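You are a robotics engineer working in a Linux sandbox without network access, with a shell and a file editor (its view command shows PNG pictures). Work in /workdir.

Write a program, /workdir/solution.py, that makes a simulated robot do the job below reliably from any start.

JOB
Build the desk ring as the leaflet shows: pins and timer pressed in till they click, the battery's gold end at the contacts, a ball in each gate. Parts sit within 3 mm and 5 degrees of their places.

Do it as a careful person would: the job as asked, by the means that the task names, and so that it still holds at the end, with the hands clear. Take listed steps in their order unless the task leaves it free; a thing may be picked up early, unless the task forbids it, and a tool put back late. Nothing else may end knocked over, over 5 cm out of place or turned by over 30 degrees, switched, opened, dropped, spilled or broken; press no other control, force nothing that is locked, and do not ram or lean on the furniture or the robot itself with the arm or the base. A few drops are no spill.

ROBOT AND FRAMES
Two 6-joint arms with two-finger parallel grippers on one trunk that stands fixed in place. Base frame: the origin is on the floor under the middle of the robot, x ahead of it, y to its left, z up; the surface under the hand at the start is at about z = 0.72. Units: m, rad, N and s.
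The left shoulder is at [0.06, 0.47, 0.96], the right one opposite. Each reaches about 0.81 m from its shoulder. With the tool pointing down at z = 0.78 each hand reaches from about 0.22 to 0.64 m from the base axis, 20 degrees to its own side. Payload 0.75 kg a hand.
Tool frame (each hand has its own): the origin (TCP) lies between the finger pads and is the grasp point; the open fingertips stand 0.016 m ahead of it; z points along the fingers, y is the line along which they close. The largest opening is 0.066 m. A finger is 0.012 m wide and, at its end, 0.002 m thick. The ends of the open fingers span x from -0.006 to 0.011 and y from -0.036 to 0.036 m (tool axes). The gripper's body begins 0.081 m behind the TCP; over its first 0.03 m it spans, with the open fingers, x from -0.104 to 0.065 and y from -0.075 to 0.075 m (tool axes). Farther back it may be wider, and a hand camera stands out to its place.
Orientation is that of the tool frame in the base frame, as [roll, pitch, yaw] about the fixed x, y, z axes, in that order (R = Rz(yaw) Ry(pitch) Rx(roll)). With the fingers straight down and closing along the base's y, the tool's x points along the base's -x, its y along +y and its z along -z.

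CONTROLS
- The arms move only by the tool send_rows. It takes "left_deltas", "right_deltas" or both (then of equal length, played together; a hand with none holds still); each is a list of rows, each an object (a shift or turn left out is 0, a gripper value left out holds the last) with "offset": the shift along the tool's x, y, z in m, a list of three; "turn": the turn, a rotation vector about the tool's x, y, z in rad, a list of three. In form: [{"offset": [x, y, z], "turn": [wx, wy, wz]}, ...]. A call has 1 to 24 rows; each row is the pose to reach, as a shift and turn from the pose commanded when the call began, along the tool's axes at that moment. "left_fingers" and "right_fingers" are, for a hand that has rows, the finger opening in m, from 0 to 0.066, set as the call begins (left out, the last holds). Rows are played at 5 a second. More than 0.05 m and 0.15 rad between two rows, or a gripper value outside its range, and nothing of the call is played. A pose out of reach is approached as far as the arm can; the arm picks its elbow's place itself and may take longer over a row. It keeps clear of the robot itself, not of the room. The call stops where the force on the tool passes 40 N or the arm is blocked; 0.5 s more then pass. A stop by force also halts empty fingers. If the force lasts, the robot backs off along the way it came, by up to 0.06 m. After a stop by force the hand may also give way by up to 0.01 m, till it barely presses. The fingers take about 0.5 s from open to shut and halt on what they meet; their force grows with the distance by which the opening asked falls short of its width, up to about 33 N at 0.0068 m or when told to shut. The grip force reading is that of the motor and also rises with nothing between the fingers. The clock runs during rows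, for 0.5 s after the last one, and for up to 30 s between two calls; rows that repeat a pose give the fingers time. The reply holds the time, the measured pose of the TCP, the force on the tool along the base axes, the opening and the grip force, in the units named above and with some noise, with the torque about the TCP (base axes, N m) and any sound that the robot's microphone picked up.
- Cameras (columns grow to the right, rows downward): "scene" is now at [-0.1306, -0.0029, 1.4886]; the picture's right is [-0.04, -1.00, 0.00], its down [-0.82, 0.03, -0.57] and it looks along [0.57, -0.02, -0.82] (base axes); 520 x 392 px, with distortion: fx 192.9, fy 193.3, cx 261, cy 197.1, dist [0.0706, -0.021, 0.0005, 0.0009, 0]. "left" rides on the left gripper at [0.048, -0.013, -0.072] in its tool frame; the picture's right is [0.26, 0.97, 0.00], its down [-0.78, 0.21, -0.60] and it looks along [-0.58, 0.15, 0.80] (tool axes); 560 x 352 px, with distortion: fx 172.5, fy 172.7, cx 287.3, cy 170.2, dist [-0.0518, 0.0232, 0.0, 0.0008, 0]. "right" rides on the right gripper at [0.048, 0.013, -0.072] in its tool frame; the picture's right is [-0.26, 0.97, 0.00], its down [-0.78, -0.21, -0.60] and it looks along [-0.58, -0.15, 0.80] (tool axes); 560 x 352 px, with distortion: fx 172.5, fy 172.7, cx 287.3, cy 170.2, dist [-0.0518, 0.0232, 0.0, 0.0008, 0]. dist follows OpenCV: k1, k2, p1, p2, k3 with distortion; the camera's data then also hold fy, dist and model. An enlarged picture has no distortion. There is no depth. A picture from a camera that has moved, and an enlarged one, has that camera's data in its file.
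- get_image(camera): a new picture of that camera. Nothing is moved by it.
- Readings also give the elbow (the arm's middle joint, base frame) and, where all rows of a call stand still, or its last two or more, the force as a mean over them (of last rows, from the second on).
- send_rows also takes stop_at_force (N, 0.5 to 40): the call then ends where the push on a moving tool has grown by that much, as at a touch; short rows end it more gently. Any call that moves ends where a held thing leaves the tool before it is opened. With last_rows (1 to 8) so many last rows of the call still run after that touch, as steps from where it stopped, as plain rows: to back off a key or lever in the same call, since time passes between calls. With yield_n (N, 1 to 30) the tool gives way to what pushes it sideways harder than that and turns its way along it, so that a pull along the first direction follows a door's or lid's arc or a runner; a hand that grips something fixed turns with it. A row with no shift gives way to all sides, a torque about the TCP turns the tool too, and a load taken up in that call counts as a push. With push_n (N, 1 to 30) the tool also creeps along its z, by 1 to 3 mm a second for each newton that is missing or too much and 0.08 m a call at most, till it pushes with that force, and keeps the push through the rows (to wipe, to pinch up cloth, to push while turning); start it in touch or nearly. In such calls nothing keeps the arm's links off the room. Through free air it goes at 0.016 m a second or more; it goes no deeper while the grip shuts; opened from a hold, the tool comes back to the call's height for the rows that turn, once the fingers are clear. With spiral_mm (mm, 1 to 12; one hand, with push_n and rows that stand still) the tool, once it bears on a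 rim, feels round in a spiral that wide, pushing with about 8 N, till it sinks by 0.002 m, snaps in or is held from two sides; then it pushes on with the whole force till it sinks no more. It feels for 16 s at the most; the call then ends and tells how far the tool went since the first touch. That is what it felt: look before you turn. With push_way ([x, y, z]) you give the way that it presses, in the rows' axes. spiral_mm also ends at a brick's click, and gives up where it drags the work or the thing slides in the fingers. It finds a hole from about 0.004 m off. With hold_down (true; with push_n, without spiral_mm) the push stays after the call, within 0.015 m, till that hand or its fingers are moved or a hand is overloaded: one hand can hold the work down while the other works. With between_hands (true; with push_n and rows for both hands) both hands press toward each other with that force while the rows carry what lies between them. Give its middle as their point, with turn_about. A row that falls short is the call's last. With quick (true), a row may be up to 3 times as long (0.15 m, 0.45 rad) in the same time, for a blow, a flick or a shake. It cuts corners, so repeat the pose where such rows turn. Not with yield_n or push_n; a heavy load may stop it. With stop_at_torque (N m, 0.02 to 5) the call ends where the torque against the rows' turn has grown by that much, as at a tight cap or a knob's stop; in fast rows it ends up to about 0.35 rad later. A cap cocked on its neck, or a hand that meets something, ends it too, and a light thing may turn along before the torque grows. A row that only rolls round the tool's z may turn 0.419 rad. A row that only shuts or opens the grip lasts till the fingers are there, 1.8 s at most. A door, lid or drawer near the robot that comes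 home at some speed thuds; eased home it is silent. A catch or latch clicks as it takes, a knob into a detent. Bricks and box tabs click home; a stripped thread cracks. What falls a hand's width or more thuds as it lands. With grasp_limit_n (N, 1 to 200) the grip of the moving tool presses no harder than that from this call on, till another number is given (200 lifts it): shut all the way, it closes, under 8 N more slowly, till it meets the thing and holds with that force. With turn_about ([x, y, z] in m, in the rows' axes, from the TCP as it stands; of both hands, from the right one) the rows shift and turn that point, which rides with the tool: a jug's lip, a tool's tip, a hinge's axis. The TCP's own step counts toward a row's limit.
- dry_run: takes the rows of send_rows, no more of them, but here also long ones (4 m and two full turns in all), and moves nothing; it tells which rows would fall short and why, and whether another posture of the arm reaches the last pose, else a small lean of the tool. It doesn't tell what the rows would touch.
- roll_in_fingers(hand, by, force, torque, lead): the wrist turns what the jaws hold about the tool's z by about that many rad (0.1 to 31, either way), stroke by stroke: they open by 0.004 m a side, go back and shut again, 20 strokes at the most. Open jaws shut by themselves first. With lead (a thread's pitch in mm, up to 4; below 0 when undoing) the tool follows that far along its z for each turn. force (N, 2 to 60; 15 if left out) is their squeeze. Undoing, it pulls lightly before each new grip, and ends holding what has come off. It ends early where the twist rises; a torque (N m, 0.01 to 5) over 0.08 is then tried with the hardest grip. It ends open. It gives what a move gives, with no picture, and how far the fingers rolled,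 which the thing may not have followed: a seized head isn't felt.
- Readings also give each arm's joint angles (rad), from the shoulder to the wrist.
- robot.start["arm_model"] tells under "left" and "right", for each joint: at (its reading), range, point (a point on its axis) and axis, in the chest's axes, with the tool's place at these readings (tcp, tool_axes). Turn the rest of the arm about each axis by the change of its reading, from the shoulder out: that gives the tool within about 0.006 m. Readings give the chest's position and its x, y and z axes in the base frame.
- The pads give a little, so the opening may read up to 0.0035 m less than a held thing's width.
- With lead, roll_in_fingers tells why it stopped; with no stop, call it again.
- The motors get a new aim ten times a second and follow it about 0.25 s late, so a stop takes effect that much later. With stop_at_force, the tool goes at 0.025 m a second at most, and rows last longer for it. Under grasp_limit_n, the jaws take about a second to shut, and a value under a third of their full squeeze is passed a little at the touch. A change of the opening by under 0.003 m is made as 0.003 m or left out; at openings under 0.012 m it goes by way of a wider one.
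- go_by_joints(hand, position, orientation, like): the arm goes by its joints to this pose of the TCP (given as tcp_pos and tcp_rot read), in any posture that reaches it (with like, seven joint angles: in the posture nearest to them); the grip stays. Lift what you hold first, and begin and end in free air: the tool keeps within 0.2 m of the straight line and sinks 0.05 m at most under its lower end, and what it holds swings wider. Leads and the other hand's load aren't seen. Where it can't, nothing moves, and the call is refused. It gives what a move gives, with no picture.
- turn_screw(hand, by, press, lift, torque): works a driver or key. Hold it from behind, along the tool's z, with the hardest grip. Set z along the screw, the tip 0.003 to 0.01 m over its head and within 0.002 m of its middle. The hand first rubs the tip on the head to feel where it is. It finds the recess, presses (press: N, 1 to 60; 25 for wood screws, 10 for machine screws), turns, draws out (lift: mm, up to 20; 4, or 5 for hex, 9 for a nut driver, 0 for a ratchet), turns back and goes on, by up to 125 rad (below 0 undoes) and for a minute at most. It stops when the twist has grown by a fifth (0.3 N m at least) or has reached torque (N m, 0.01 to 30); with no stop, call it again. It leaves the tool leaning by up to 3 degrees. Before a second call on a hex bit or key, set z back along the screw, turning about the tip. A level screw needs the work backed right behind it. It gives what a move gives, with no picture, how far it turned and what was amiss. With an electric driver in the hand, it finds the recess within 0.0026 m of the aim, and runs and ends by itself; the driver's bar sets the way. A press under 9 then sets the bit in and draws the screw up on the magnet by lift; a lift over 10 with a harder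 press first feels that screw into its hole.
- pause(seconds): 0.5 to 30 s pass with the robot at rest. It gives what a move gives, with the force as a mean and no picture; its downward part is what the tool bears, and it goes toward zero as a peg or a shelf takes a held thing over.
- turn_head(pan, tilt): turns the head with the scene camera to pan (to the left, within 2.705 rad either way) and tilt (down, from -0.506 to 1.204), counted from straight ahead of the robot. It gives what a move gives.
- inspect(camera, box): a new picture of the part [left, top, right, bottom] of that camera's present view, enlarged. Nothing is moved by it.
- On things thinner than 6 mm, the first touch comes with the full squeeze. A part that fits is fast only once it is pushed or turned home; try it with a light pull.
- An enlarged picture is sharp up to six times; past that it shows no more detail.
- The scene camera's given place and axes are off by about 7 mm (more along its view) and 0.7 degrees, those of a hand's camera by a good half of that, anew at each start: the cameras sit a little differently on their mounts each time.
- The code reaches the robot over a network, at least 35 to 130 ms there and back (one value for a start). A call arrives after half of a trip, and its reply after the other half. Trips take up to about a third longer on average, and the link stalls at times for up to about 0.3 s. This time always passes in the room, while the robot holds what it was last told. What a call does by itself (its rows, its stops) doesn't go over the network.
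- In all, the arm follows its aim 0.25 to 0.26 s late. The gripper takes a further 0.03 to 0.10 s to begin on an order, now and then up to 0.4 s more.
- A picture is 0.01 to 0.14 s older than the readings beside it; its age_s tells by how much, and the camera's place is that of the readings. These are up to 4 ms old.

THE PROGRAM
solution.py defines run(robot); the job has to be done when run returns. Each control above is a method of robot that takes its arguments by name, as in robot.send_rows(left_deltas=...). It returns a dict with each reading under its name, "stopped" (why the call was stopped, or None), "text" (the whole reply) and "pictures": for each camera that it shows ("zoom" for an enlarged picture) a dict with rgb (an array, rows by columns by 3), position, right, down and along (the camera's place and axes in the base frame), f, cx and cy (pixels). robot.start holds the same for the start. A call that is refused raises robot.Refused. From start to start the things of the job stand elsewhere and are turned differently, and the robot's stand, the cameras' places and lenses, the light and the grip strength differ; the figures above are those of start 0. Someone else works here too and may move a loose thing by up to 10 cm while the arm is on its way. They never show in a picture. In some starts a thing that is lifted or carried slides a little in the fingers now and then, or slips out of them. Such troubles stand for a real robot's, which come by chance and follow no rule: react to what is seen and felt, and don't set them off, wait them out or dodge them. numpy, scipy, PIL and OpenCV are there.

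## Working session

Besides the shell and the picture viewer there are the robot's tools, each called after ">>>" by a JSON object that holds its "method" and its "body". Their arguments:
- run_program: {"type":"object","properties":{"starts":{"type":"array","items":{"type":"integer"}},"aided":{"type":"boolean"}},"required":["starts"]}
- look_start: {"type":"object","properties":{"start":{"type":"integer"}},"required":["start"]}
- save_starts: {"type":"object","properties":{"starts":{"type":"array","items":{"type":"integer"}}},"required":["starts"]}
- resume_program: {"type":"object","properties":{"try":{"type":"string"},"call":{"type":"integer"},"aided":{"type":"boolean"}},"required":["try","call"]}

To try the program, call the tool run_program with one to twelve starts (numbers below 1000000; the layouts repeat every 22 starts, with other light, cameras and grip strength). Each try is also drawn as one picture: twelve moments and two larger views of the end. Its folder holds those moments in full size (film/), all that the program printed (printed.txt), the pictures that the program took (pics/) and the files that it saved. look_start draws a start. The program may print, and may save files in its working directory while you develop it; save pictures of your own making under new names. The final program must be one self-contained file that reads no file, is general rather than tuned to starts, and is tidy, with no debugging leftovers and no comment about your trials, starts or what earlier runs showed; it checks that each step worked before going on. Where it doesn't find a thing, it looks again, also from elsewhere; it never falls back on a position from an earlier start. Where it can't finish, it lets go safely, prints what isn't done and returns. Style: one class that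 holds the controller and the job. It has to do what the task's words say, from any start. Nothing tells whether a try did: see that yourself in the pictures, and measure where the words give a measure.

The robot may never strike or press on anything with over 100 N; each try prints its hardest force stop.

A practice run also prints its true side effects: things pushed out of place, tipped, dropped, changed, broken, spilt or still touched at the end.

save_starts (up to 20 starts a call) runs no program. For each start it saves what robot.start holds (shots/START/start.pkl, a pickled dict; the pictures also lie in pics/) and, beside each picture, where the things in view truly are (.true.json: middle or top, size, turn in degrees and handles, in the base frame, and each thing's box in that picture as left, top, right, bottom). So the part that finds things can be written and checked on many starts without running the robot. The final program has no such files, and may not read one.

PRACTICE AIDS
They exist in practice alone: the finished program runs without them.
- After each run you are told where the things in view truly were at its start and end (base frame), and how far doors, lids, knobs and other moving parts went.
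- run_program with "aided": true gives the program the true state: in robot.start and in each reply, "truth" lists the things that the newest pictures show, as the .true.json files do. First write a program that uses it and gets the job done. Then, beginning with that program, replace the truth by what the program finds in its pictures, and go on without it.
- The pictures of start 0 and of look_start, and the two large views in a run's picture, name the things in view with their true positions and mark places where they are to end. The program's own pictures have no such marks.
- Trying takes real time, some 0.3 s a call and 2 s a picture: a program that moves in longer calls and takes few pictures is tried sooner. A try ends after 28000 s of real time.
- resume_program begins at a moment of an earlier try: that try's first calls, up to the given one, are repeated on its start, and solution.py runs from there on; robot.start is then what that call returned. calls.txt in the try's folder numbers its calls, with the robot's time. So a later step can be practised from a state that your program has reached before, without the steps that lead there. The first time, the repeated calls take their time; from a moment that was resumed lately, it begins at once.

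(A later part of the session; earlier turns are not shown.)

View /workdir/tmp/scan_48.png

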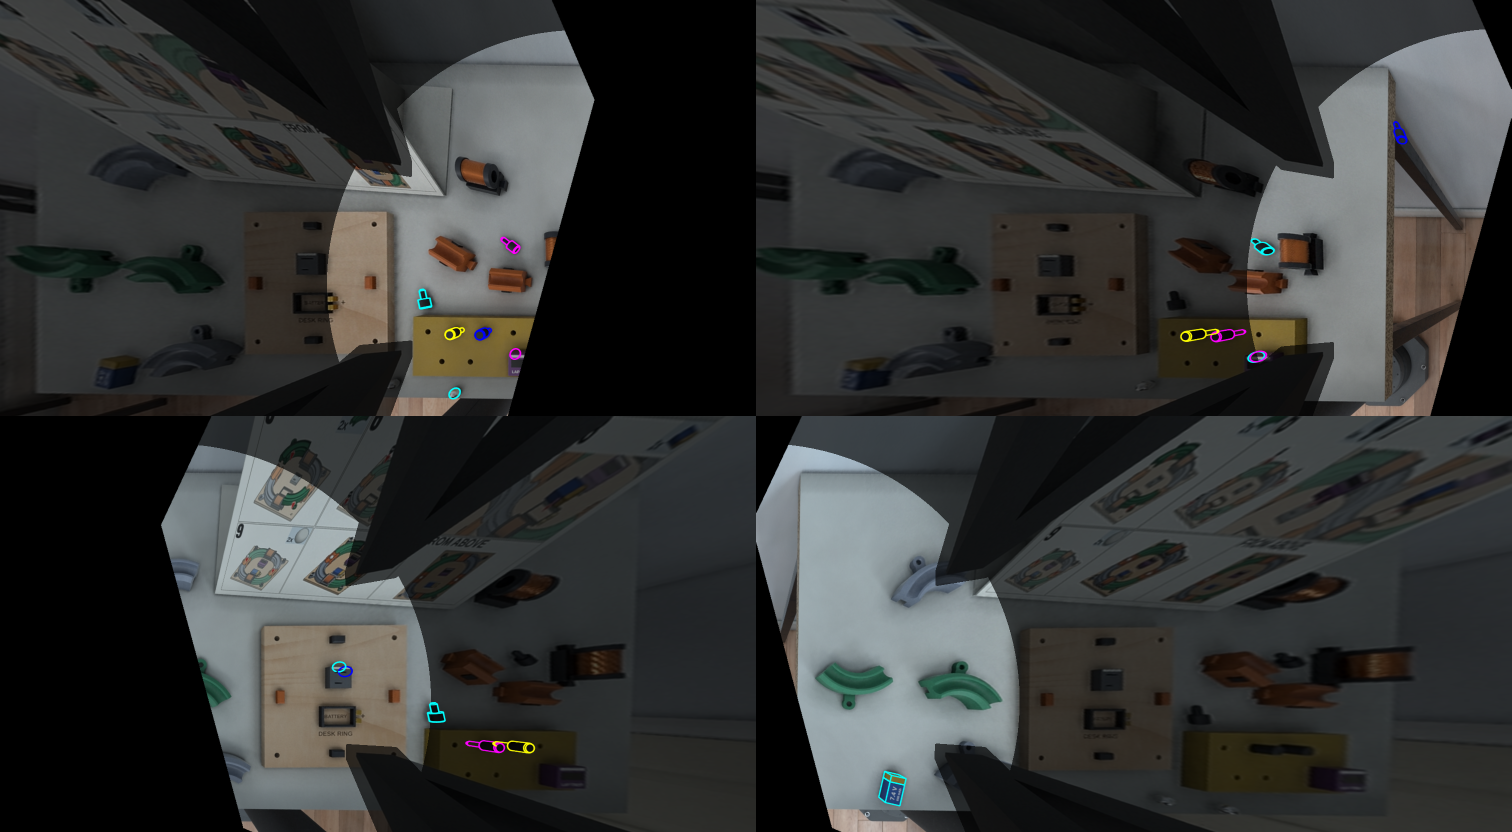

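>>> {"method": "run_program", "body": {"starts": [48,67,100], "aided": true}}

```text
start 48: the program ran to its end; ended at 204 s after 91 calls; force stops 0; side effects: none; picture: runs/030_start48/film.png
truly, at the start (base frame, m): ring board middle [0.45, 0.113, 0.732], turned -89.0 degrees; coil block middle [0.633, -0.172, 0.743], turned -102.0 degrees; gate block middle [0.502, -0.121, 0.735], turned -121.0 degrees; coil block middle [0.509, -0.299, 0.743], turned 2.0 degrees; gate block middle [0.459, -0.217, 0.735], turned -94.0 degrees; grey ring curve middle [0.334, 0.324, 0.734], turned -80.0 degrees; green ring curve middle [0.475, 0.351, 0.734], turned -104.0 degrees; grey ring curve middle [0.658, 0.414, 0.734], turned -69.0 degrees; green ring curve middle [0.465, 0.538, 0.734], turned 87.0 degrees; runner ball middle [0.274, -0.015, 0.728], turned 40.0 degrees; runner ball middle [0.259, -0.123, 0.728], turned -8.0 degrees; battery pack middle [0.29, 0.463, 0.729], turned -13.0 degrees; ring pin middle [0.425, -0.067, 0.728], turned 14.0 degrees; ring pin middle [0.37, -0.133, 0.74], turned -90.0 degrees; ring pin middle [0.37, -0.181, 0.74], turned -90.0 degrees; ring pin middle [0.522, -0.216, 0.728], turned 53.0 degrees
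truly, at the end (base frame, m): ring board middle [0.45, 0.113, 0.732], turned -89.0 degrees; coil block middle [0.633, -0.172, 0.743], turned -102.0 degrees; gate block middle [0.502, -0.121, 0.735], turned -121.0 degrees; coil block middle [0.509, -0.299, 0.743], turned 2.0 degrees; gate block middle [0.459, -0.217, 0.735], turned -94.0 degrees; grey ring curve middle [0.334, 0.324, 0.734], turned -80.0 degrees; green ring curve middle [0.475, 0.351, 0.734], turned -104.0 degrees; grey ring curve middle [0.658, 0.414, 0.734], turned -69.0 degrees; green ring curve middle [0.465, 0.538, 0.734], turned 87.0 degrees; battery pack middle [0.29, 0.463, 0.729], turned -13.0 degrees; ring pin middle [0.425, -0.067, 0.728], turned 14.0 degrees; ring pin middle [0.37, -0.133, 0.74], turned -90.0 degrees; ring pin middle [0.37, -0.181, 0.74], turned -90.0 degrees; ring pin middle [0.522, -0.216, 0.728], turned 53.0 degrees; lap timer middle [0.323, -0.25, 0.744], turned -90.0 degrees; leaflet middle [0.714, 0.106, 0.853], turned -93.0 degrees
calls 91 cpu 321 MB 502 undone ['coil block', 'gate block', 'grey curve', 'green curve', 'pin', 'timer', 'battery', 'ball']

start 67: the program ran to its end; ended at 202 s after 91 calls; force stops 0; side effects: none; picture: runs/030_start67/film.png
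truly, at the start (base frame, m): ring board middle [0.556, 0.105, 0.732], turned -83.0 degrees; coil block middle [0.66, -0.148, 0.743], turned -28.0 degrees; gate block middle [0.577, -0.123, 0.735], turned -81.0 degrees; coil block middle [0.69, -0.323, 0.743], turned -55.0 degrees; gate block middle [0.585, -0.272, 0.735], turned 146.0 degrees; grey ring curve middle [0.443, 0.363, 0.734], turned 90.0 degrees; green ring curve middle [0.546, 0.324, 0.734], turned -98.0 degrees; grey ring curve middle [0.654, 0.325, 0.734], turned 85.0 degrees; green ring curve middle [0.613, 0.526, 0.734], turned -108.0 degrees; runner ball middle [0.414, -0.1, 0.747], turned -89.0 degrees; runner ball middle [0.408, -0.173, 0.748], turned -28.0 degrees; battery pack middle [0.386, 0.547, 0.729], turned 108.0 degrees; ring pin middle [0.52, -0.095, 0.728], turned -97.0 degrees; ring pin middle [0.516, -0.162, 0.728], turned 131.0 degrees; ring pin middle [0.466, -0.171, 0.74], turned -89.0 degrees; ring pin middle [0.581, -0.348, 0.728], turned -94.0 degrees
truly, at the end (base frame, m): ring board middle [0.556, 0.105, 0.732], turned -83.0 degrees; coil block middle [0.66, -0.148, 0.743], turned -28.0 degrees; gate block middle [0.577, -0.123, 0.735], turned -81.0 degrees; coil block middle [0.69, -0.323, 0.743], turned -55.0 degrees; gate block middle [0.585, -0.272, 0.735], turned 146.0 degrees; grey ring curve middle [0.443, 0.363, 0.734], turned 90.0 degrees; green ring curve middle [0.546, 0.324, 0.734], turned -98.0 degrees; grey ring curve middle [0.654, 0.325, 0.734], turned 85.0 degrees; green ring curve middle [0.613, 0.526, 0.734], turned -108.0 degrees; runner ball middle [0.414, -0.1, 0.747], turned -89.0 degrees; runner ball middle [0.408, -0.173, 0.748], turned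 -28.0 degrees; battery pack middle [0.386, 0.547, 0.729], turned 108.0 degrees; ring pin middle [0.52, -0.095, 0.728], turned -97.0 degrees; ring pin middle [0.516, -0.162, 0.728], turned 131.0 degrees; ring pin middle [0.466, -0.171, 0.74], turned -89.0 degrees; ring pin middle [0.581, -0.348, 0.728], turned -94.0 degrees
calls 91 cpu 293 MB 503 undone ['coil block', 'gate block', 'grey curve', 'green curve', 'pin', 'timer', 'battery', 'ball']

start 100: the program ran to its end; ended at 206 s after 92 calls; force stops 0; side effects: none; picture: runs/030_start100/film.png
truly, at the start (base frame, m): ring board middle [0.437, -0.104, 0.732], turned -7.0 degrees; coil block middle [0.561, -0.421, 0.743], turned -24.0 degrees; gate block middle [0.593, -0.511, 0.735], turned 162.0 degrees; coil block middle [0.527, -0.3, 0.743], turned -140.0 degrees; gate block middle [0.473, -0.401, 0.735], turned -88.0 degrees; grey ring curve middle [0.341, 0.116, 0.734], turned -91.0 degrees; green ring curve middle [0.449, 0.141, 0.734], turned -99.0 degrees; grey ring curve middle [0.555, 0.142, 0.734], turned 93.0 degrees; green ring curve middle [0.475, 0.335, 0.734], turned -36.0 degrees; runner ball middle [0.268, -0.27, 0.728], turned 78.0 degrees; runner ball middle [0.278, -0.326, 0.728], turned 134.0 degrees; battery pack middle [0.327, 0.242, 0.729], turned 10.0 degrees; ring pin middle [0.426, -0.336, 0.728], turned 84.0 degrees; ring pin middle [0.37, -0.333, 0.74], turned -90.0 degrees; ring pin middle [0.461, -0.328, 0.728], turned -94.0 degrees; ring pin middle [0.425, -0.481, 0.728], turned -107.0 degrees
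truly, at the end (base frame, m): ring board middle [0.437, -0.104, 0.732], turned -7.0 degrees; coil block middle [0.561, -0.421, 0.743], turned -24.0 degrees; gate block middle [0.593, -0.511, 0.735], turned 162.0 degrees; coil block middle [0.527, -0.3, 0.743], turned -140.0 degrees; gate block middle [0.473, -0.401, 0.735], turned -88.0 degrees; grey ring curve middle [0.341, 0.116, 0.734], turned -91.0 degrees; green ring curve middle [0.449, 0.141, 0.734], turned -99.0 degrees; grey ring curve middle [0.555, 0.142, 0.734], turned 93.0 degrees; green ring curve middle [0.475, 0.335, 0.734], turned -36.0 degrees; runner ball middle [0.268, -0.27, 0.728], turned 78.0 degrees; runner ball middle [0.278, -0.326, 0.728], turned 134.0 degrees; battery pack middle [0.327, 0.242, 0.729], turned 10.0 degrees; ring pin middle [0.426, -0.336, 0.728], turned 84.0 degrees; ring pin middle [0.37, -0.333, 0.74], turned -90.0 degrees; ring pin middle [0.461, -0.328, 0.728], turned -94.0 degrees; ring pin middle [0.425, -0.481, 0.728], turned -107.0 degrees
calls 92 cpu 320 MB 502 undone ['coil block', 'gate block', 'grey curve', 'green curve', 'pin', 'timer', 'battery', 'ball']
```

View /workdir/tmp/scan_48.png

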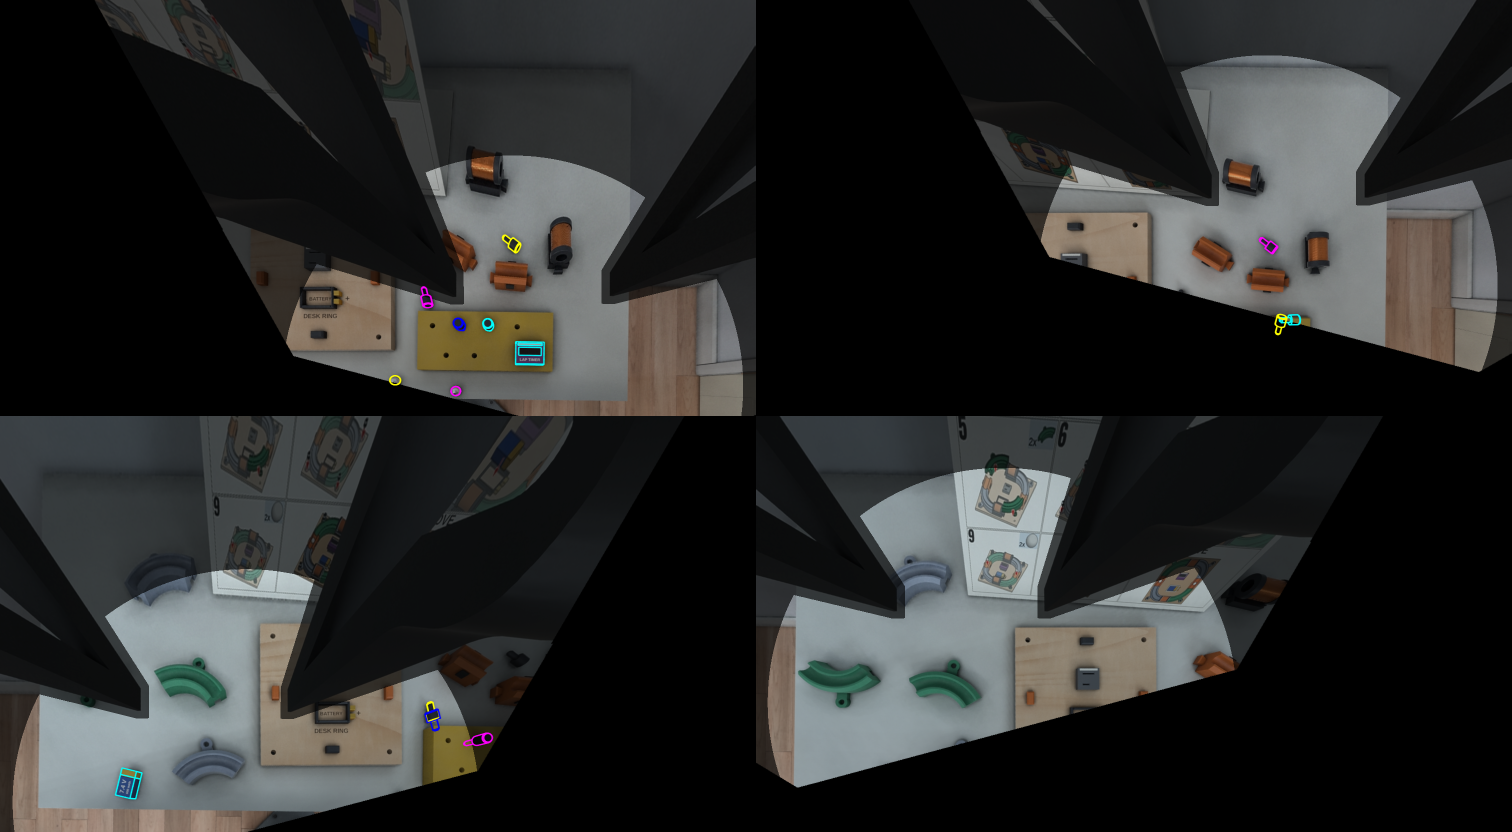

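>>> {"method": "run_program", "body": {"starts": [45,46,53,54,55], "aided": true}}

```text
start 45: the program ran to its end; ended at 1313 s after 639 calls; force stops 0; side effects: none; picture: runs/031_start45/film.png
truly, at the start (base frame, m): ring board middle [0.556, 0.105, 0.732], turned -83.0 degrees; coil block middle [0.66, -0.148, 0.743], turned -28.0 degrees; gate block middle [0.577, -0.123, 0.735], turned -81.0 degrees; coil block middle [0.69, -0.323, 0.743], turned -55.0 degrees; gate block middle [0.585, -0.272, 0.735], turned 146.0 degrees; grey ring curve middle [0.443, 0.363, 0.734], turned 90.0 degrees; green ring curve middle [0.546, 0.324, 0.734], turned -98.0 degrees; grey ring curve middle [0.654, 0.325, 0.734], turned 85.0 degrees; green ring curve middle [0.613, 0.526, 0.734], turned -108.0 degrees; runner ball middle [0.414, -0.1, 0.747], turned -89.0 degrees; runner ball middle [0.408, -0.173, 0.748], turned -28.0 degrees; battery pack middle [0.386, 0.547, 0.729], turned 108.0 degrees; ring pin middle [0.52, -0.095, 0.728], turned -97.0 degrees; ring pin middle [0.516, -0.162, 0.728], turned 131.0 degrees; ring pin middle [0.466, -0.171, 0.74], turned -89.0 degrees; ring pin middle [0.581, -0.348, 0.728], turned -94.0 degrees
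truly, at the end (base frame, m): ring board middle [0.453, 0.112, 0.732], turned -88.0 degrees; coil block middle [0.356, 0.109, 0.757], turned -87.0 degrees; gate block middle [0.449, 0.209, 0.749], turned 2.0 degrees; coil block middle [0.55, 0.116, 0.757], turned -87.0 degrees; gate block middle [0.456, 0.015, 0.748], turned -178.0 degrees; grey ring curve middle [0.537, 0.035, 0.748], turned -132.0 degrees; green ring curve middle [0.531, 0.196, 0.748], turned -43.0 degrees; grey ring curve middle [0.369, 0.19, 0.748], turned 47.0 degrees; green ring curve middle [0.376, 0.028, 0.748], turned 137.0 degrees; runner ball middle [0.449, 0.209, 0.76], turned -138.0 degrees; battery pack middle [0.42, 0.111, 0.743], turned -88.0 degrees; ring pin middle [0.549, 0.217, 0.742], turned 21.0 degrees; ring pin middle [0.348, 0.209, 0.742], turned 74.0 degrees; ring pin middle [0.557, 0.016, 0.742], turned -131.0 degrees; lap timer middle [0.485, 0.114, 0.748], turned -88.0 degrees
232 Looking again: the left arm was stopped in row 7 (left hand): the held thing left the tool; the commanded pose is now the measured one.
233 Looking again: the green curve has slipped out.
The desk ring is built.
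calls 639 cpu 297 MB 588 undone []

start 46: the program ran to its end; ended at 1189 s after 647 calls; force stops 0; side effects: none; picture: runs/031_start46/film.png
truly, at the start (base frame, m): ring board middle [0.571, 0.113, 0.732], turned -84.0 degrees; coil block middle [0.658, -0.129, 0.743], turned -78.0 degrees; gate block middle [0.589, -0.332, 0.735], turned 153.0 degrees; coil block middle [0.711, -0.238, 0.743], turned -49.0 degrees; gate block middle [0.588, -0.161, 0.735], turned -95.0 degrees; grey ring curve middle [0.395, 0.384, 0.734], turned 56.0 degrees; green ring curve middle [0.556, 0.35, 0.734], turned 113.0 degrees; grey ring curve middle [0.761, 0.387, 0.734], turned -35.0 degrees; green ring curve middle [0.615, 0.543, 0.734], turned -164.0 degrees; runner ball middle [0.364, -0.065, 0.728], turned 61.0 degrees; runner ball middle [0.37, -0.196, 0.728], turned -152.0 degrees; battery pack middle [0.376, 0.1, 0.729], turned 107.0 degrees; ring pin middle [0.397, 0.031, 0.728], turned 127.0 degrees; ring pin middle [0.478, -0.147, 0.74], turned -92.0 degrees; ring pin middle [0.476, -0.195, 0.74], turned -92.0 degrees; ring pin middle [0.597, -0.261, 0.728], turned -79.0 degrees
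truly, at the end (base frame, m): ring board middle [0.456, 0.089, 0.732], turned -89.0 degrees; coil block middle [0.553, 0.09, 0.757], turned 90.0 degrees; gate block middle [0.457, -0.008, 0.748], turned -179.0 degrees; coil block middle [0.359, 0.087, 0.757], turned -90.0 degrees; gate block middle [0.455, 0.186, 0.748], turned -179.0 degrees; grey ring curve middle [0.537, 0.01, 0.748], turned -134.0 degrees; green ring curve middle [0.535, 0.171, 0.748], turned -44.0 degrees; grey ring curve middle [0.375, 0.168, 0.748], turned 46.0 degrees; green ring curve middle [0.376, 0.007, 0.748], turned 136.0 degrees; runner ball middle [0.455, 0.186, 0.76], turned 24.0 degrees; runner ball middle [0.457, -0.008, 0.76], turned -10.0 degrees; battery pack middle [0.422, 0.088, 0.743], turned -88.0 degrees; ring pin middle [0.555, 0.191, 0.742], turned 92.0 degrees; ring pin middle [0.558, -0.01, 0.742], turned 1.0 degrees; ring pin middle [0.357, -0.013, 0.742], turned -68.0 degrees; ring pin middle [0.354, 0.188, 0.742], turned 94.0 degrees
87 Looking again: the board is not where it was.
495 Looking again: the pin did not click.
The desk ring is built.
calls 647 cpu 247 MB 591 undone []

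start 53: the program ran to its end; ended at 896 s after 500 calls; force stops 0; side effects: none; picture: runs/031_start53/film.png
truly, at the start (base frame, m): ring board middle [0.559, 0.0, 0.732], turned -93.0 degrees; coil block middle [0.761, -0.286, 0.743], turned -7.0 degrees; gate block middle [0.655, -0.339, 0.735], turned 121.0 degrees; coil block middle [0.569, -0.408, 0.743], turned 96.0 degrees; gate block middle [0.628, -0.218, 0.735], turned -174.0 degrees; grey ring curve middle [0.401, 0.218, 0.734], turned -155.0 degrees; green ring curve middle [0.546, 0.25, 0.734], turned -95.0 degrees; grey ring curve middle [0.662, 0.226, 0.734], turned 89.0 degrees; green ring curve middle [0.671, 0.376, 0.734], turned 178.0 degrees; runner ball middle [0.369, -0.185, 0.728], turned -162.0 degrees; runner ball middle [0.357, -0.266, 0.728], turned 156.0 degrees; battery pack middle [0.387, 0.022, 0.729], turned 162.0 degrees; ring pin middle [0.521, -0.202, 0.728], turned -77.0 degrees; ring pin middle [0.47, -0.233, 0.74], turned -90.0 degrees; ring pin middle [0.537, -0.287, 0.728], turned -18.0 degrees; ring pin middle [0.47, -0.329, 0.74], turned -90.0 degrees
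truly, at the end (base frame, m): ring board middle [0.456, 0.006, 0.732], turned -90.0 degrees; coil block middle [0.359, 0.007, 0.757], turned 90.0 degrees; gate block middle [0.456, 0.104, 0.748], turned 180.0 degrees; coil block middle [0.553, 0.006, 0.757], turned 90.0 degrees; gate block middle [0.456, -0.091, 0.749], turned 180.0 degrees; grey ring curve middle [0.536, -0.074, 0.748], turned -135.0 degrees; green ring curve middle [0.536, 0.087, 0.748], turned -45.0 degrees; grey ring curve middle [0.376, 0.087, 0.748], turned 45.0 degrees; green ring curve middle [0.375, -0.074, 0.748], turned 135.0 degrees; runner ball middle [0.456, 0.103, 0.76], turned 85.0 degrees; runner ball middle [0.456, -0.091, 0.76], turned 129.0 degrees; battery pack middle [0.422, 0.006, 0.743], turned -91.0 degrees; ring pin middle [0.557, 0.107, 0.742], turned 66.0 degrees; ring pin middle [0.355, -0.094, 0.742], turned 13.0 degrees; ring pin middle [0.356, 0.107, 0.742], turned 161.0 degrees; ring pin middle [0.556, -0.094, 0.742], turned 22.0 degrees
The desk ring is built.
calls 500 cpu 197 MB 560 undone []

start 54: the program ran to its end; ended at 982 s after 541 calls; force stops 0; side effects: none; picture: runs/031_start54/film.png
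truly, at the start (base frame, m): ring board middle [0.552, -0.009, 0.732], turned -88.0 degrees; coil block middle [0.647, -0.192, 0.743], turned -124.0 degrees; gate block middle [0.567, -0.2, 0.735], turned -87.0 degrees; coil block middle [0.572, -0.302, 0.743], turned -25.0 degrees; gate block middle [0.743, -0.272, 0.735], turned 179.0 degrees; grey ring curve middle [0.407, 0.223, 0.734], turned -72.0 degrees; green ring curve middle [0.552, 0.218, 0.734], turned -115.0 degrees; grey ring curve middle [0.692, 0.308, 0.734], turned 73.0 degrees; green ring curve middle [0.557, 0.396, 0.734], turned 71.0 degrees; runner ball middle [0.419, -0.178, 0.748], turned 5.0 degrees; runner ball middle [0.435, -0.268, 0.748], turned -19.0 degrees; battery pack middle [0.431, 0.418, 0.729], turned -89.0 degrees; ring pin middle [0.484, -0.187, 0.74], turned -95.0 degrees; ring pin middle [0.48, -0.234, 0.74], turned -95.0 degrees; ring pin middle [0.475, -0.282, 0.74], turned -95.0 degrees; ring pin middle [0.482, -0.45, 0.728], turned -17.0 degrees
truly, at the end (base frame, m): ring board middle [0.453, -0.013, 0.732], turned -91.0 degrees; coil block middle [0.355, -0.012, 0.757], turned -91.0 degrees; gate block middle [0.451, -0.11, 0.749], turned 179.0 degrees; coil block middle [0.55, -0.014, 0.757], turned -90.0 degrees; gate block middle [0.453, 0.084, 0.748], turned -1.0 degrees; grey ring curve middle [0.532, -0.095, 0.748], turned -136.0 degrees; green ring curve middle [0.371, -0.093, 0.748], turned 134.0 degrees; grey ring curve middle [0.373, 0.068, 0.748], turned 44.0 degrees; green ring curve middle [0.534, 0.067, 0.748], turned -46.0 degrees; runner ball middle [0.453, 0.084, 0.76], turned 75.0 degrees; runner ball middle [0.451, -0.11, 0.76], turned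 126.0 degrees; battery pack middle [0.419, -0.014, 0.743], turned -90.0 degrees; ring pin middle [0.552, -0.115, 0.743], turned -177.0 degrees; ring pin middle [0.351, -0.113, 0.742], turned -162.0 degrees; ring pin middle [0.353, 0.088, 0.742], turned -156.0 degrees; ring pin middle [0.554, 0.086, 0.742], turned 98.0 degrees
52 Looking again: the board is not where it was.
204 Looking again: no hand can get a grey curve to its place.
The desk ring is built.
calls 541 cpu 190 MB 596 undone []

start 55: the program ran to its end; ended at 969 s after 537 calls; force stops 0; side effects: none; picture: runs/031_start55/film.png
truly, at the start (base frame, m): ring board middle [0.536, 0.108, 0.732], turned -89.0 degrees; coil block middle [0.676, -0.092, 0.743], turned -98.0 degrees; gate block middle [0.581, -0.147, 0.735], turned 57.0 degrees; coil block middle [0.66, -0.246, 0.743], turned 61.0 degrees; gate block middle [0.57, -0.263, 0.735], turned -165.0 degrees; grey ring curve middle [0.43, 0.323, 0.734], turned -90.0 degrees; green ring curve middle [0.543, 0.346, 0.734], turned -94.0 degrees; grey ring curve middle [0.653, 0.341, 0.734], turned 81.0 degrees; green ring curve middle [0.685, 0.523, 0.734], turned -23.0 degrees; runner ball middle [0.403, -0.155, 0.748], turned -46.0 degrees; runner ball middle [0.356, -0.198, 0.728], turned -126.0 degrees; battery pack middle [0.569, 0.473, 0.729], turned 75.0 degrees; ring pin middle [0.497, -0.03, 0.728], turned 106.0 degrees; ring pin middle [0.47, -0.133, 0.74], turned -90.0 degrees; ring pin middle [0.47, -0.181, 0.74], turned -90.0 degrees; ring pin middle [0.53, -0.363, 0.728], turned 16.0 degrees
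truly, at the end (base frame, m): ring board middle [0.456, 0.127, 0.732], turned -89.0 degrees; coil block middle [0.358, 0.125, 0.757], turned 91.0 degrees; gate block middle [0.457, 0.029, 0.748], turned 1.0 degrees; coil block middle [0.552, 0.128, 0.757], turned 91.0 degrees; gate block middle [0.454, 0.224, 0.749], turned -179.0 degrees; grey ring curve middle [0.537, 0.047, 0.748], turned -134.0 degrees; green ring curve middle [0.535, 0.208, 0.748], turned -44.0 degrees; grey ring curve middle [0.374, 0.206, 0.748], turned 46.0 degrees; green ring curve middle [0.376, 0.045, 0.748], turned 135.0 degrees; runner ball middle [0.454, 0.224, 0.76], turned 73.0 degrees; battery pack middle [0.421, 0.127, 0.743], turned -89.0 degrees; ring pin middle [0.555, 0.229, 0.742], turned 69.0 degrees; ring pin middle [0.354, 0.226, 0.742], turned -43.0 degrees; lap timer middle [0.488, 0.127, 0.749], turned -89.0 degrees
55 Looking again: the board is not where it was.
The desk ring is built.
calls 537 cpu 195 MB 588 undone []
```

View /workdir/tmp/m.png

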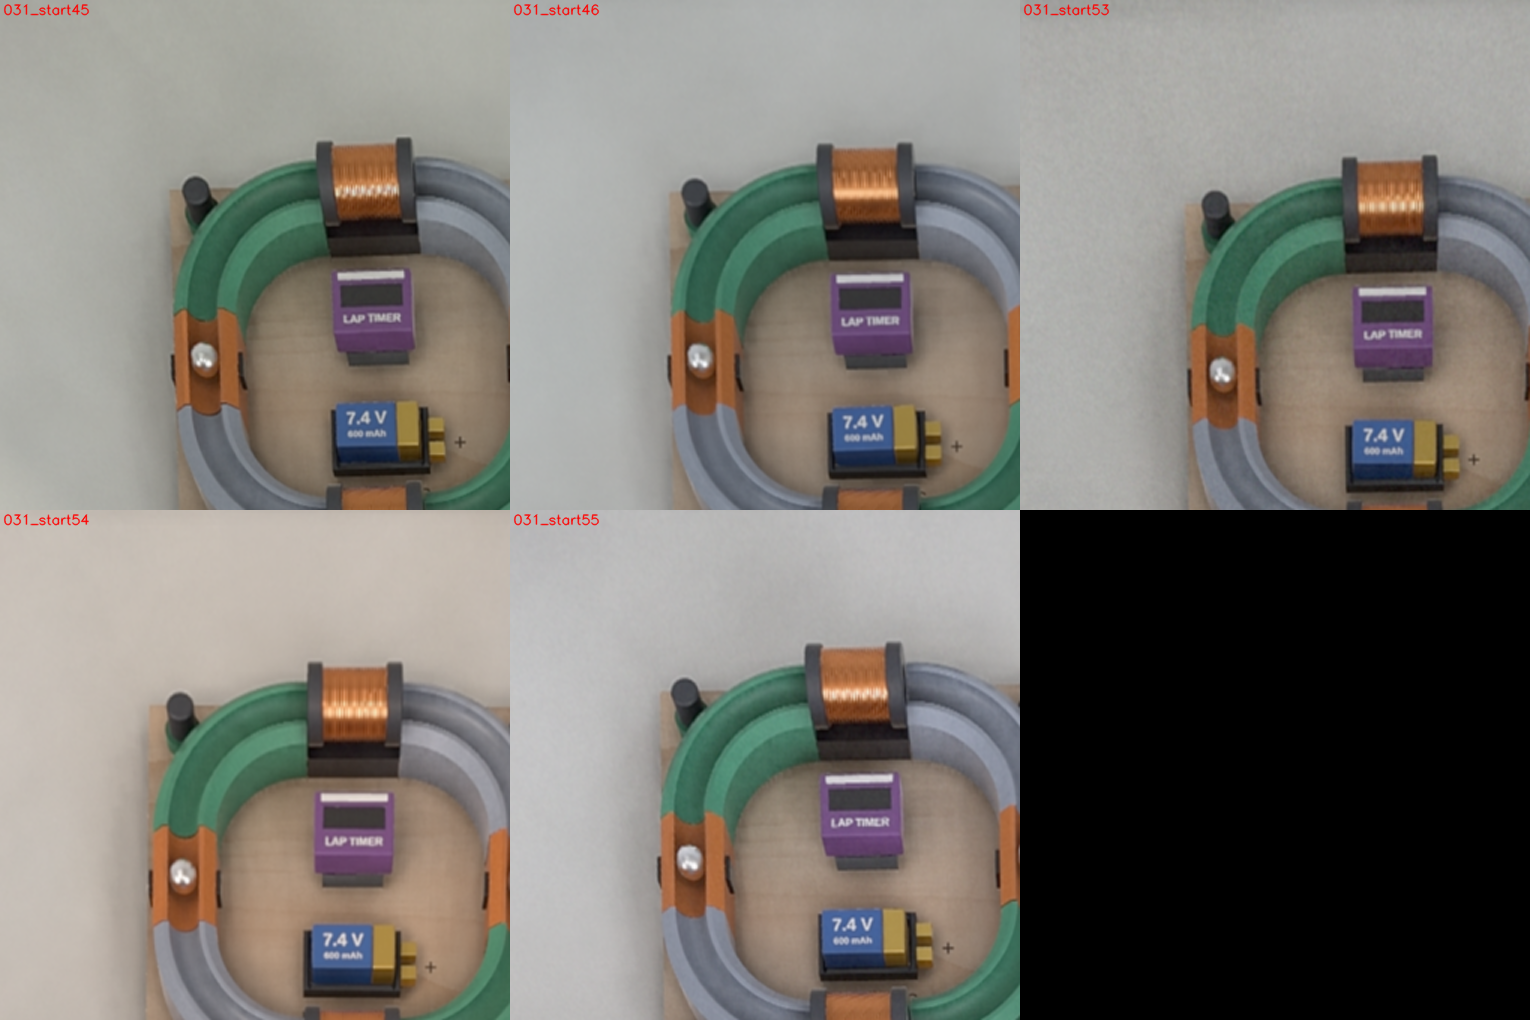

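View /workdir/tmp/m.png

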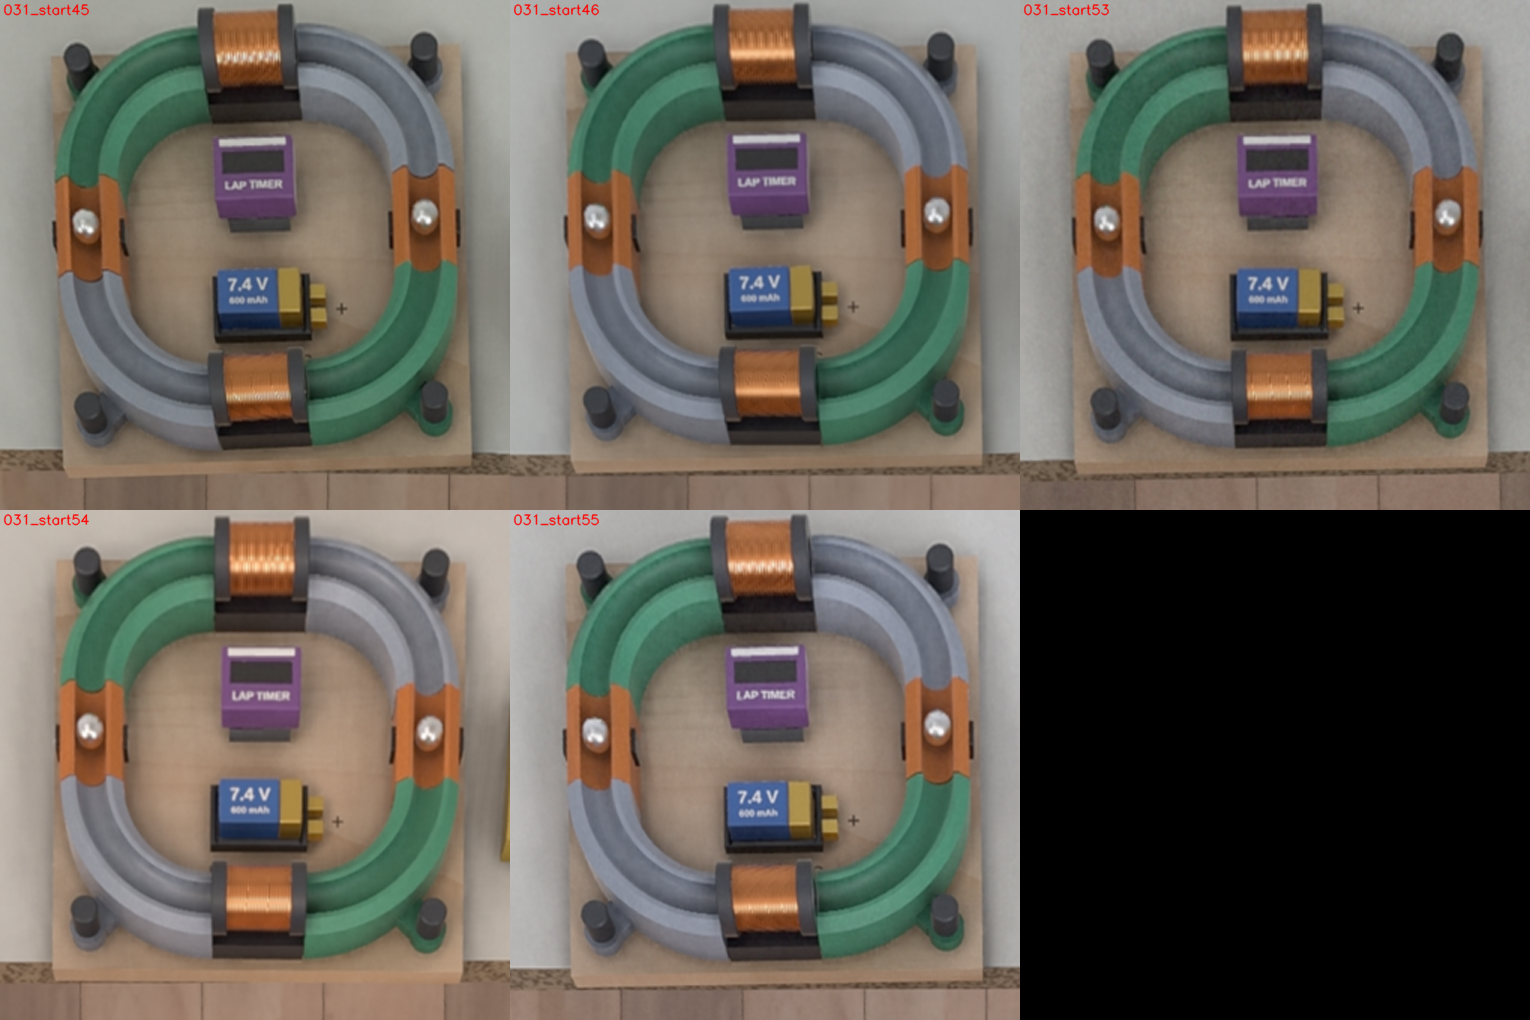

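>>> {"method": "run_program", "body": {"starts": [44,71,58,81,61], "aided": true}}

```text
start 44: the program ran to its end; ended at 729 s after 414 calls; force stops 0; side effects: none; picture: runs/032_start44/film.png
truly, at the start (base frame, m): ring board middle [0.513, -0.058, 0.732], turned -88.0 degrees; coil block middle [0.663, -0.323, 0.743], turned -24.0 degrees; gate block middle [0.507, -0.302, 0.735], turned -94.0 degrees; coil block middle [0.492, -0.413, 0.743], turned -90.0 degrees; gate block middle [0.652, -0.475, 0.735], turned 59.0 degrees; grey ring curve middle [0.354, 0.29, 0.734], turned 103.0 degrees; green ring curve middle [0.479, 0.17, 0.734], turned -97.0 degrees; grey ring curve middle [0.705, 0.232, 0.734], turned 6.0 degrees; green ring curve middle [0.541, 0.366, 0.734], turned 66.0 degrees; runner ball middle [0.308, -0.24, 0.728], turned 101.0 degrees; runner ball middle [0.332, -0.289, 0.728], turned 8.0 degrees; battery pack middle [0.576, 0.151, 0.729], turned -41.0 degrees; ring pin middle [0.416, -0.233, 0.74], turned -89.0 degrees; ring pin middle [0.581, -0.296, 0.728], turned -145.0 degrees; ring pin middle [0.418, -0.329, 0.74], turned -89.0 degrees; ring pin middle [0.419, -0.377, 0.74], turned -89.0 degrees
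truly, at the end (base frame, m): ring board middle [0.415, -0.06, 0.732], turned -90.0 degrees; coil block middle [0.318, -0.059, 0.757], turned 89.0 degrees; gate block middle [0.416, 0.037, 0.749], turned 0.0 degrees; coil block middle [0.512, -0.061, 0.757], turned 90.0 degrees; gate block middle [0.414, -0.157, 0.749], turned 179.0 degrees; grey ring curve middle [0.335, 0.021, 0.748], turned 45.0 degrees; green ring curve middle [0.333, -0.14, 0.748], turned 135.0 degrees; grey ring curve middle [0.495, -0.142, 0.748], turned -135.0 degrees; green ring curve middle [0.496, 0.019, 0.748], turned -46.0 degrees; runner ball middle [0.414, -0.158, 0.76], turned -83.0 degrees; battery pack middle [0.382, -0.06, 0.743], turned -91.0 degrees; ring pin middle [0.314, -0.16, 0.742], turned -29.0 degrees; ring pin middle [0.515, -0.162, 0.742], turned -123.0 degrees; ring pin middle [0.315, 0.041, 0.742], turned -120.0 degrees; lap timer middle [0.447, -0.061, 0.749], turned -91.0 degrees; pin holder middle [0.392, -0.323, 0.73], turned -89.0 degrees
The desk ring is built.
calls 414 cpu 133 MB 502 undone []

start 71: the program ran to its end; ended at 824 s after 463 calls; force stops 0; side effects: none; picture: runs/032_start71/film.png
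truly, at the start (base frame, m): ring board middle [0.514, -0.065, 0.732], turned -92.0 degrees; coil block middle [0.579, -0.264, 0.743], turned -179.0 degrees; gate block middle [0.547, -0.341, 0.735], turned -105.0 degrees; coil block middle [0.702, -0.414, 0.743], turned -122.0 degrees; gate block middle [0.502, -0.461, 0.735], turned -177.0 degrees; grey ring curve middle [0.432, 0.198, 0.734], turned 166.0 degrees; green ring curve middle [0.44, 0.399, 0.734], turned 23.0 degrees; grey ring curve middle [0.591, 0.15, 0.734], turned -63.0 degrees; green ring curve middle [0.577, 0.376, 0.734], turned 95.0 degrees; runner ball middle [0.34, -0.184, 0.728], turned -8.0 degrees; runner ball middle [0.325, -0.305, 0.728], turned 25.0 degrees; battery pack middle [0.446, 0.28, 0.729], turned 0.0 degrees; ring pin middle [0.421, -0.244, 0.74], turned -89.0 degrees; ring pin middle [0.422, -0.292, 0.74], turned -89.0 degrees; ring pin middle [0.422, -0.34, 0.74], turned -89.0 degrees; ring pin middle [0.423, -0.388, 0.74], turned -89.0 degrees
truly, at the end (base frame, m): ring board middle [0.42, -0.042, 0.732], turned -91.0 degrees; coil block middle [0.517, -0.045, 0.757], turned -91.0 degrees; gate block middle [0.418, -0.139, 0.749], turned -2.0 degrees; coil block middle [0.323, -0.04, 0.757], turned 89.0 degrees; gate block middle [0.422, 0.054, 0.749], turned 178.0 degrees; grey ring curve middle [0.499, -0.125, 0.748], turned -136.0 degrees; green ring curve middle [0.338, -0.12, 0.748], turned 134.0 degrees; grey ring curve middle [0.341, 0.04, 0.748], turned 44.0 degrees; green ring curve middle [0.502, 0.036, 0.748], turned -46.0 degrees; runner ball middle [0.418, -0.139, 0.76], turned -69.0 degrees; battery pack middle [0.386, -0.042, 0.743], turned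 -92.0 degrees; ring pin middle [0.322, 0.061, 0.742], turned 169.0 degrees; ring pin middle [0.518, -0.145, 0.742], turned 117.0 degrees; ring pin middle [0.317, -0.141, 0.742], turned 12.0 degrees; lap timer middle [0.452, -0.043, 0.749], turned -91.0 degrees; pin holder middle [0.395, -0.334, 0.73], turned -89.0 degrees
151 Looking again: a grey curve is not where it was.
The desk ring is built.
calls 463 cpu 146 MB 502 undone []

start 58: the program ran to its end; ended at 1024 s after 576 calls; force stops 0; side effects: none; picture: runs/032_start58/film.png
truly, at the start (base frame, m): ring board middle [0.456, 0.013, 0.732], turned -88.0 degrees; coil block middle [0.702, -0.246, 0.743], turned -8.0 degrees; gate block middle [0.457, -0.183, 0.735], turned -53.0 degrees; coil block middle [0.456, -0.445, 0.743], turned 123.0 degrees; gate block middle [0.495, -0.303, 0.735], turned -124.0 degrees; grey ring curve middle [0.326, 0.247, 0.734], turned -88.0 degrees; green ring curve middle [0.431, 0.241, 0.734], turned -99.0 degrees; grey ring curve middle [0.547, 0.24, 0.734], turned -92.0 degrees; green ring curve middle [0.521, 0.409, 0.734], turned -72.0 degrees; runner ball middle [0.287, -0.126, 0.728], turned 97.0 degrees; runner ball middle [0.283, -0.211, 0.728], turned 95.0 degrees; battery pack middle [0.313, 0.396, 0.729], turned 78.0 degrees; ring pin middle [0.337, -0.14, 0.728], turned 133.0 degrees; ring pin middle [0.37, -0.233, 0.74], turned -90.0 degrees; ring pin middle [0.37, -0.281, 0.74], turned -90.0 degrees; ring pin middle [0.419, -0.259, 0.728], turned 161.0 degrees
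truly, at the end (base frame, m): ring board middle [0.372, 0.023, 0.732], turned -91.0 degrees; coil block middle [0.275, 0.026, 0.757], turned 89.0 degrees; gate block middle [0.369, -0.074, 0.748], turned -1.0 degrees; coil block middle [0.469, 0.021, 0.757], turned 89.0 degrees; gate block middle [0.374, 0.12, 0.749], turned 179.0 degrees; grey ring curve middle [0.293, 0.105, 0.748], turned 44.0 degrees; green ring curve middle [0.454, 0.102, 0.748], turned -46.0 degrees; grey ring curve middle [0.45, -0.059, 0.748], turned -137.0 degrees; green ring curve middle [0.289, -0.055, 0.748], turned 133.0 degrees; runner ball middle [0.374, 0.12, 0.76], turned 5.0 degrees; battery pack middle [0.338, 0.023, 0.747], turned -91.0 degrees; ring pin middle [0.474, 0.121, 0.742], turned 71.0 degrees; ring pin middle [0.47, -0.08, 0.742], turned 42.0 degrees; ring pin middle [0.269, -0.075, 0.742], turned -139.0 degrees; ring pin middle [0.273, 0.126, 0.742], turned -72.0 degrees; lap timer middle [0.404, 0.022, 0.748], turned -92.0 degrees
205 Looking again: something is in the way of the left hand.
490 Looking again: the battery is not held as it was taken.
The desk ring is built.
calls 576 cpu 220 MB 532 undone []

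start 81: the program ran to its end; ended at 724 s after 416 calls; force stops 0; side effects: none; picture: runs/032_start81/film.png
truly, at the start (base frame, m): ring board middle [0.454, -0.036, 0.732], turned -88.0 degrees; coil block middle [0.541, -0.345, 0.743], turned -89.0 degrees; gate block middle [0.547, -0.23, 0.735], turned -155.0 degrees; coil block middle [0.656, -0.307, 0.743], turned -46.0 degrees; gate block middle [0.455, -0.389, 0.735], turned 20.0 degrees; grey ring curve middle [0.326, 0.237, 0.734], turned 94.0 degrees; green ring curve middle [0.446, 0.191, 0.734], turned -94.0 degrees; grey ring curve middle [0.554, 0.175, 0.734], turned 85.0 degrees; green ring curve middle [0.547, 0.382, 0.734], turned 53.0 degrees; runner ball middle [0.261, -0.215, 0.728], turned 70.0 degrees; runner ball middle [0.311, -0.41, 0.748], turned 115.0 degrees; battery pack middle [0.358, 0.397, 0.729], turned -25.0 degrees; ring pin middle [0.358, -0.28, 0.74], turned -88.0 degrees; ring pin middle [0.36, -0.328, 0.74], turned -88.0 degrees; ring pin middle [0.361, -0.376, 0.74], turned -88.0 degrees; ring pin middle [0.363, -0.424, 0.74], turned -88.0 degrees
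truly, at the end (base frame, m): ring board middle [0.373, -0.043, 0.732], turned -90.0 degrees; coil block middle [0.47, -0.043, 0.757], turned 90.0 degrees; gate block middle [0.373, 0.054, 0.749], turned 180.0 degrees; coil block middle [0.276, -0.042, 0.757], turned 90.0 degrees; gate block middle [0.373, -0.139, 0.748], turned 0.0 degrees; grey ring curve middle [0.293, 0.038, 0.748], turned 45.0 degrees; green ring curve middle [0.454, 0.038, 0.748], turned -45.0 degrees; grey ring curve middle [0.454, -0.124, 0.748], turned -136.0 degrees; green ring curve middle [0.292, -0.123, 0.748], turned 135.0 degrees; runner ball middle [0.373, -0.139, 0.76], turned 6.0 degrees; battery pack middle [0.339, -0.043, 0.743], turned -90.0 degrees; ring pin middle [0.474, 0.057, 0.742], turned 64.0 degrees; ring pin middle [0.272, -0.143, 0.742], turned 76.0 degrees; ring pin middle [0.273, 0.058, 0.742], turned -138.0 degrees; ring pin middle [0.473, -0.144, 0.742], turned -180.0 degrees; lap timer middle [0.405, -0.043, 0.749], turned -90.0 degrees
The desk ring is built.
calls 416 cpu 122 MB 505 undone []

start 61: the program ran to its end; ended at 1175 s after 667 calls; force stops 0; side effects: none; picture: runs/032_start61/film.png
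truly, at the start (base frame, m): ring board middle [0.5, -0.038, 0.732], turned -87.0 degrees; coil block middle [0.786, -0.377, 0.743], turned -147.0 degrees; gate block middle [0.693, -0.203, 0.735], turned 1.0 degrees; coil block middle [0.596, -0.398, 0.743], turned 177.0 degrees; gate block middle [0.683, -0.326, 0.735], turned -154.0 degrees; grey ring curve middle [0.41, 0.205, 0.734], turned -87.0 degrees; green ring curve middle [0.529, 0.196, 0.734], turned -115.0 degrees; grey ring curve middle [0.654, 0.175, 0.734], turned 85.0 degrees; green ring curve middle [0.432, 0.365, 0.734], turned 109.0 degrees; runner ball middle [0.379, -0.244, 0.728], turned 13.0 degrees; runner ball middle [0.382, -0.343, 0.728], turned -61.0 degrees; battery pack middle [0.585, 0.39, 0.729], turned -34.0 degrees; ring pin middle [0.563, -0.199, 0.728], turned -101.0 degrees; ring pin middle [0.47, -0.283, 0.74], turned -90.0 degrees; ring pin middle [0.47, -0.331, 0.74], turned -90.0 degrees; ring pin middle [0.514, -0.37, 0.728], turned -12.0 degrees
truly, at the end (base frame, m): ring board middle [0.466, -0.044, 0.732], turned -90.0 degrees; coil block middle [0.368, -0.044, 0.757], turned 90.0 degrees; gate block middle [0.466, -0.14, 0.748], turned 0.0 degrees; coil block middle [0.562, -0.043, 0.757], turned 91.0 degrees; gate block middle [0.465, 0.054, 0.748], turned 1.0 degrees; grey ring curve middle [0.547, -0.124, 0.748], turned -135.0 degrees; green ring curve middle [0.385, -0.124, 0.748], turned 136.0 degrees; grey ring curve middle [0.384, 0.036, 0.748], turned 45.0 degrees; green ring curve middle [0.546, 0.037, 0.748], turned -45.0 degrees; runner ball middle [0.465, 0.053, 0.76], turned 74.0 degrees; runner ball middle [0.466, -0.14, 0.76], turned 33.0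 degrees; battery pack middle [0.432, -0.045, 0.743], turned -90.0 degrees; ring pin middle [0.565, 0.058, 0.742], turned -168.0 degrees; ring pin middle [0.364, 0.056, 0.742], turned 153.0 degrees; ring pin middle [0.567, -0.144, 0.742], turned 49.0 degrees; ring pin middle [0.366, -0.145, 0.742], turned -151.0 degrees
222 Looking again: the grey curve is held in a way that does not suit its place.
226 Looking again: the board is not where it was.
230 Looking again: the board is not where it was.
261 Looking again: the grey curve is held in a way that does not suit its place.
265 Looking again: the board is not where it was.
269 Looking again: the board is not where it was.
322 Looking again: the grey curve is held in a way that does not suit its place.
326 Looking again: the grey curve is not held as it was taken.
330 Looking again: the grey curve is not held as it was taken.
The desk ring is built.
calls 667 cpu 357 MB 597 undone []
```

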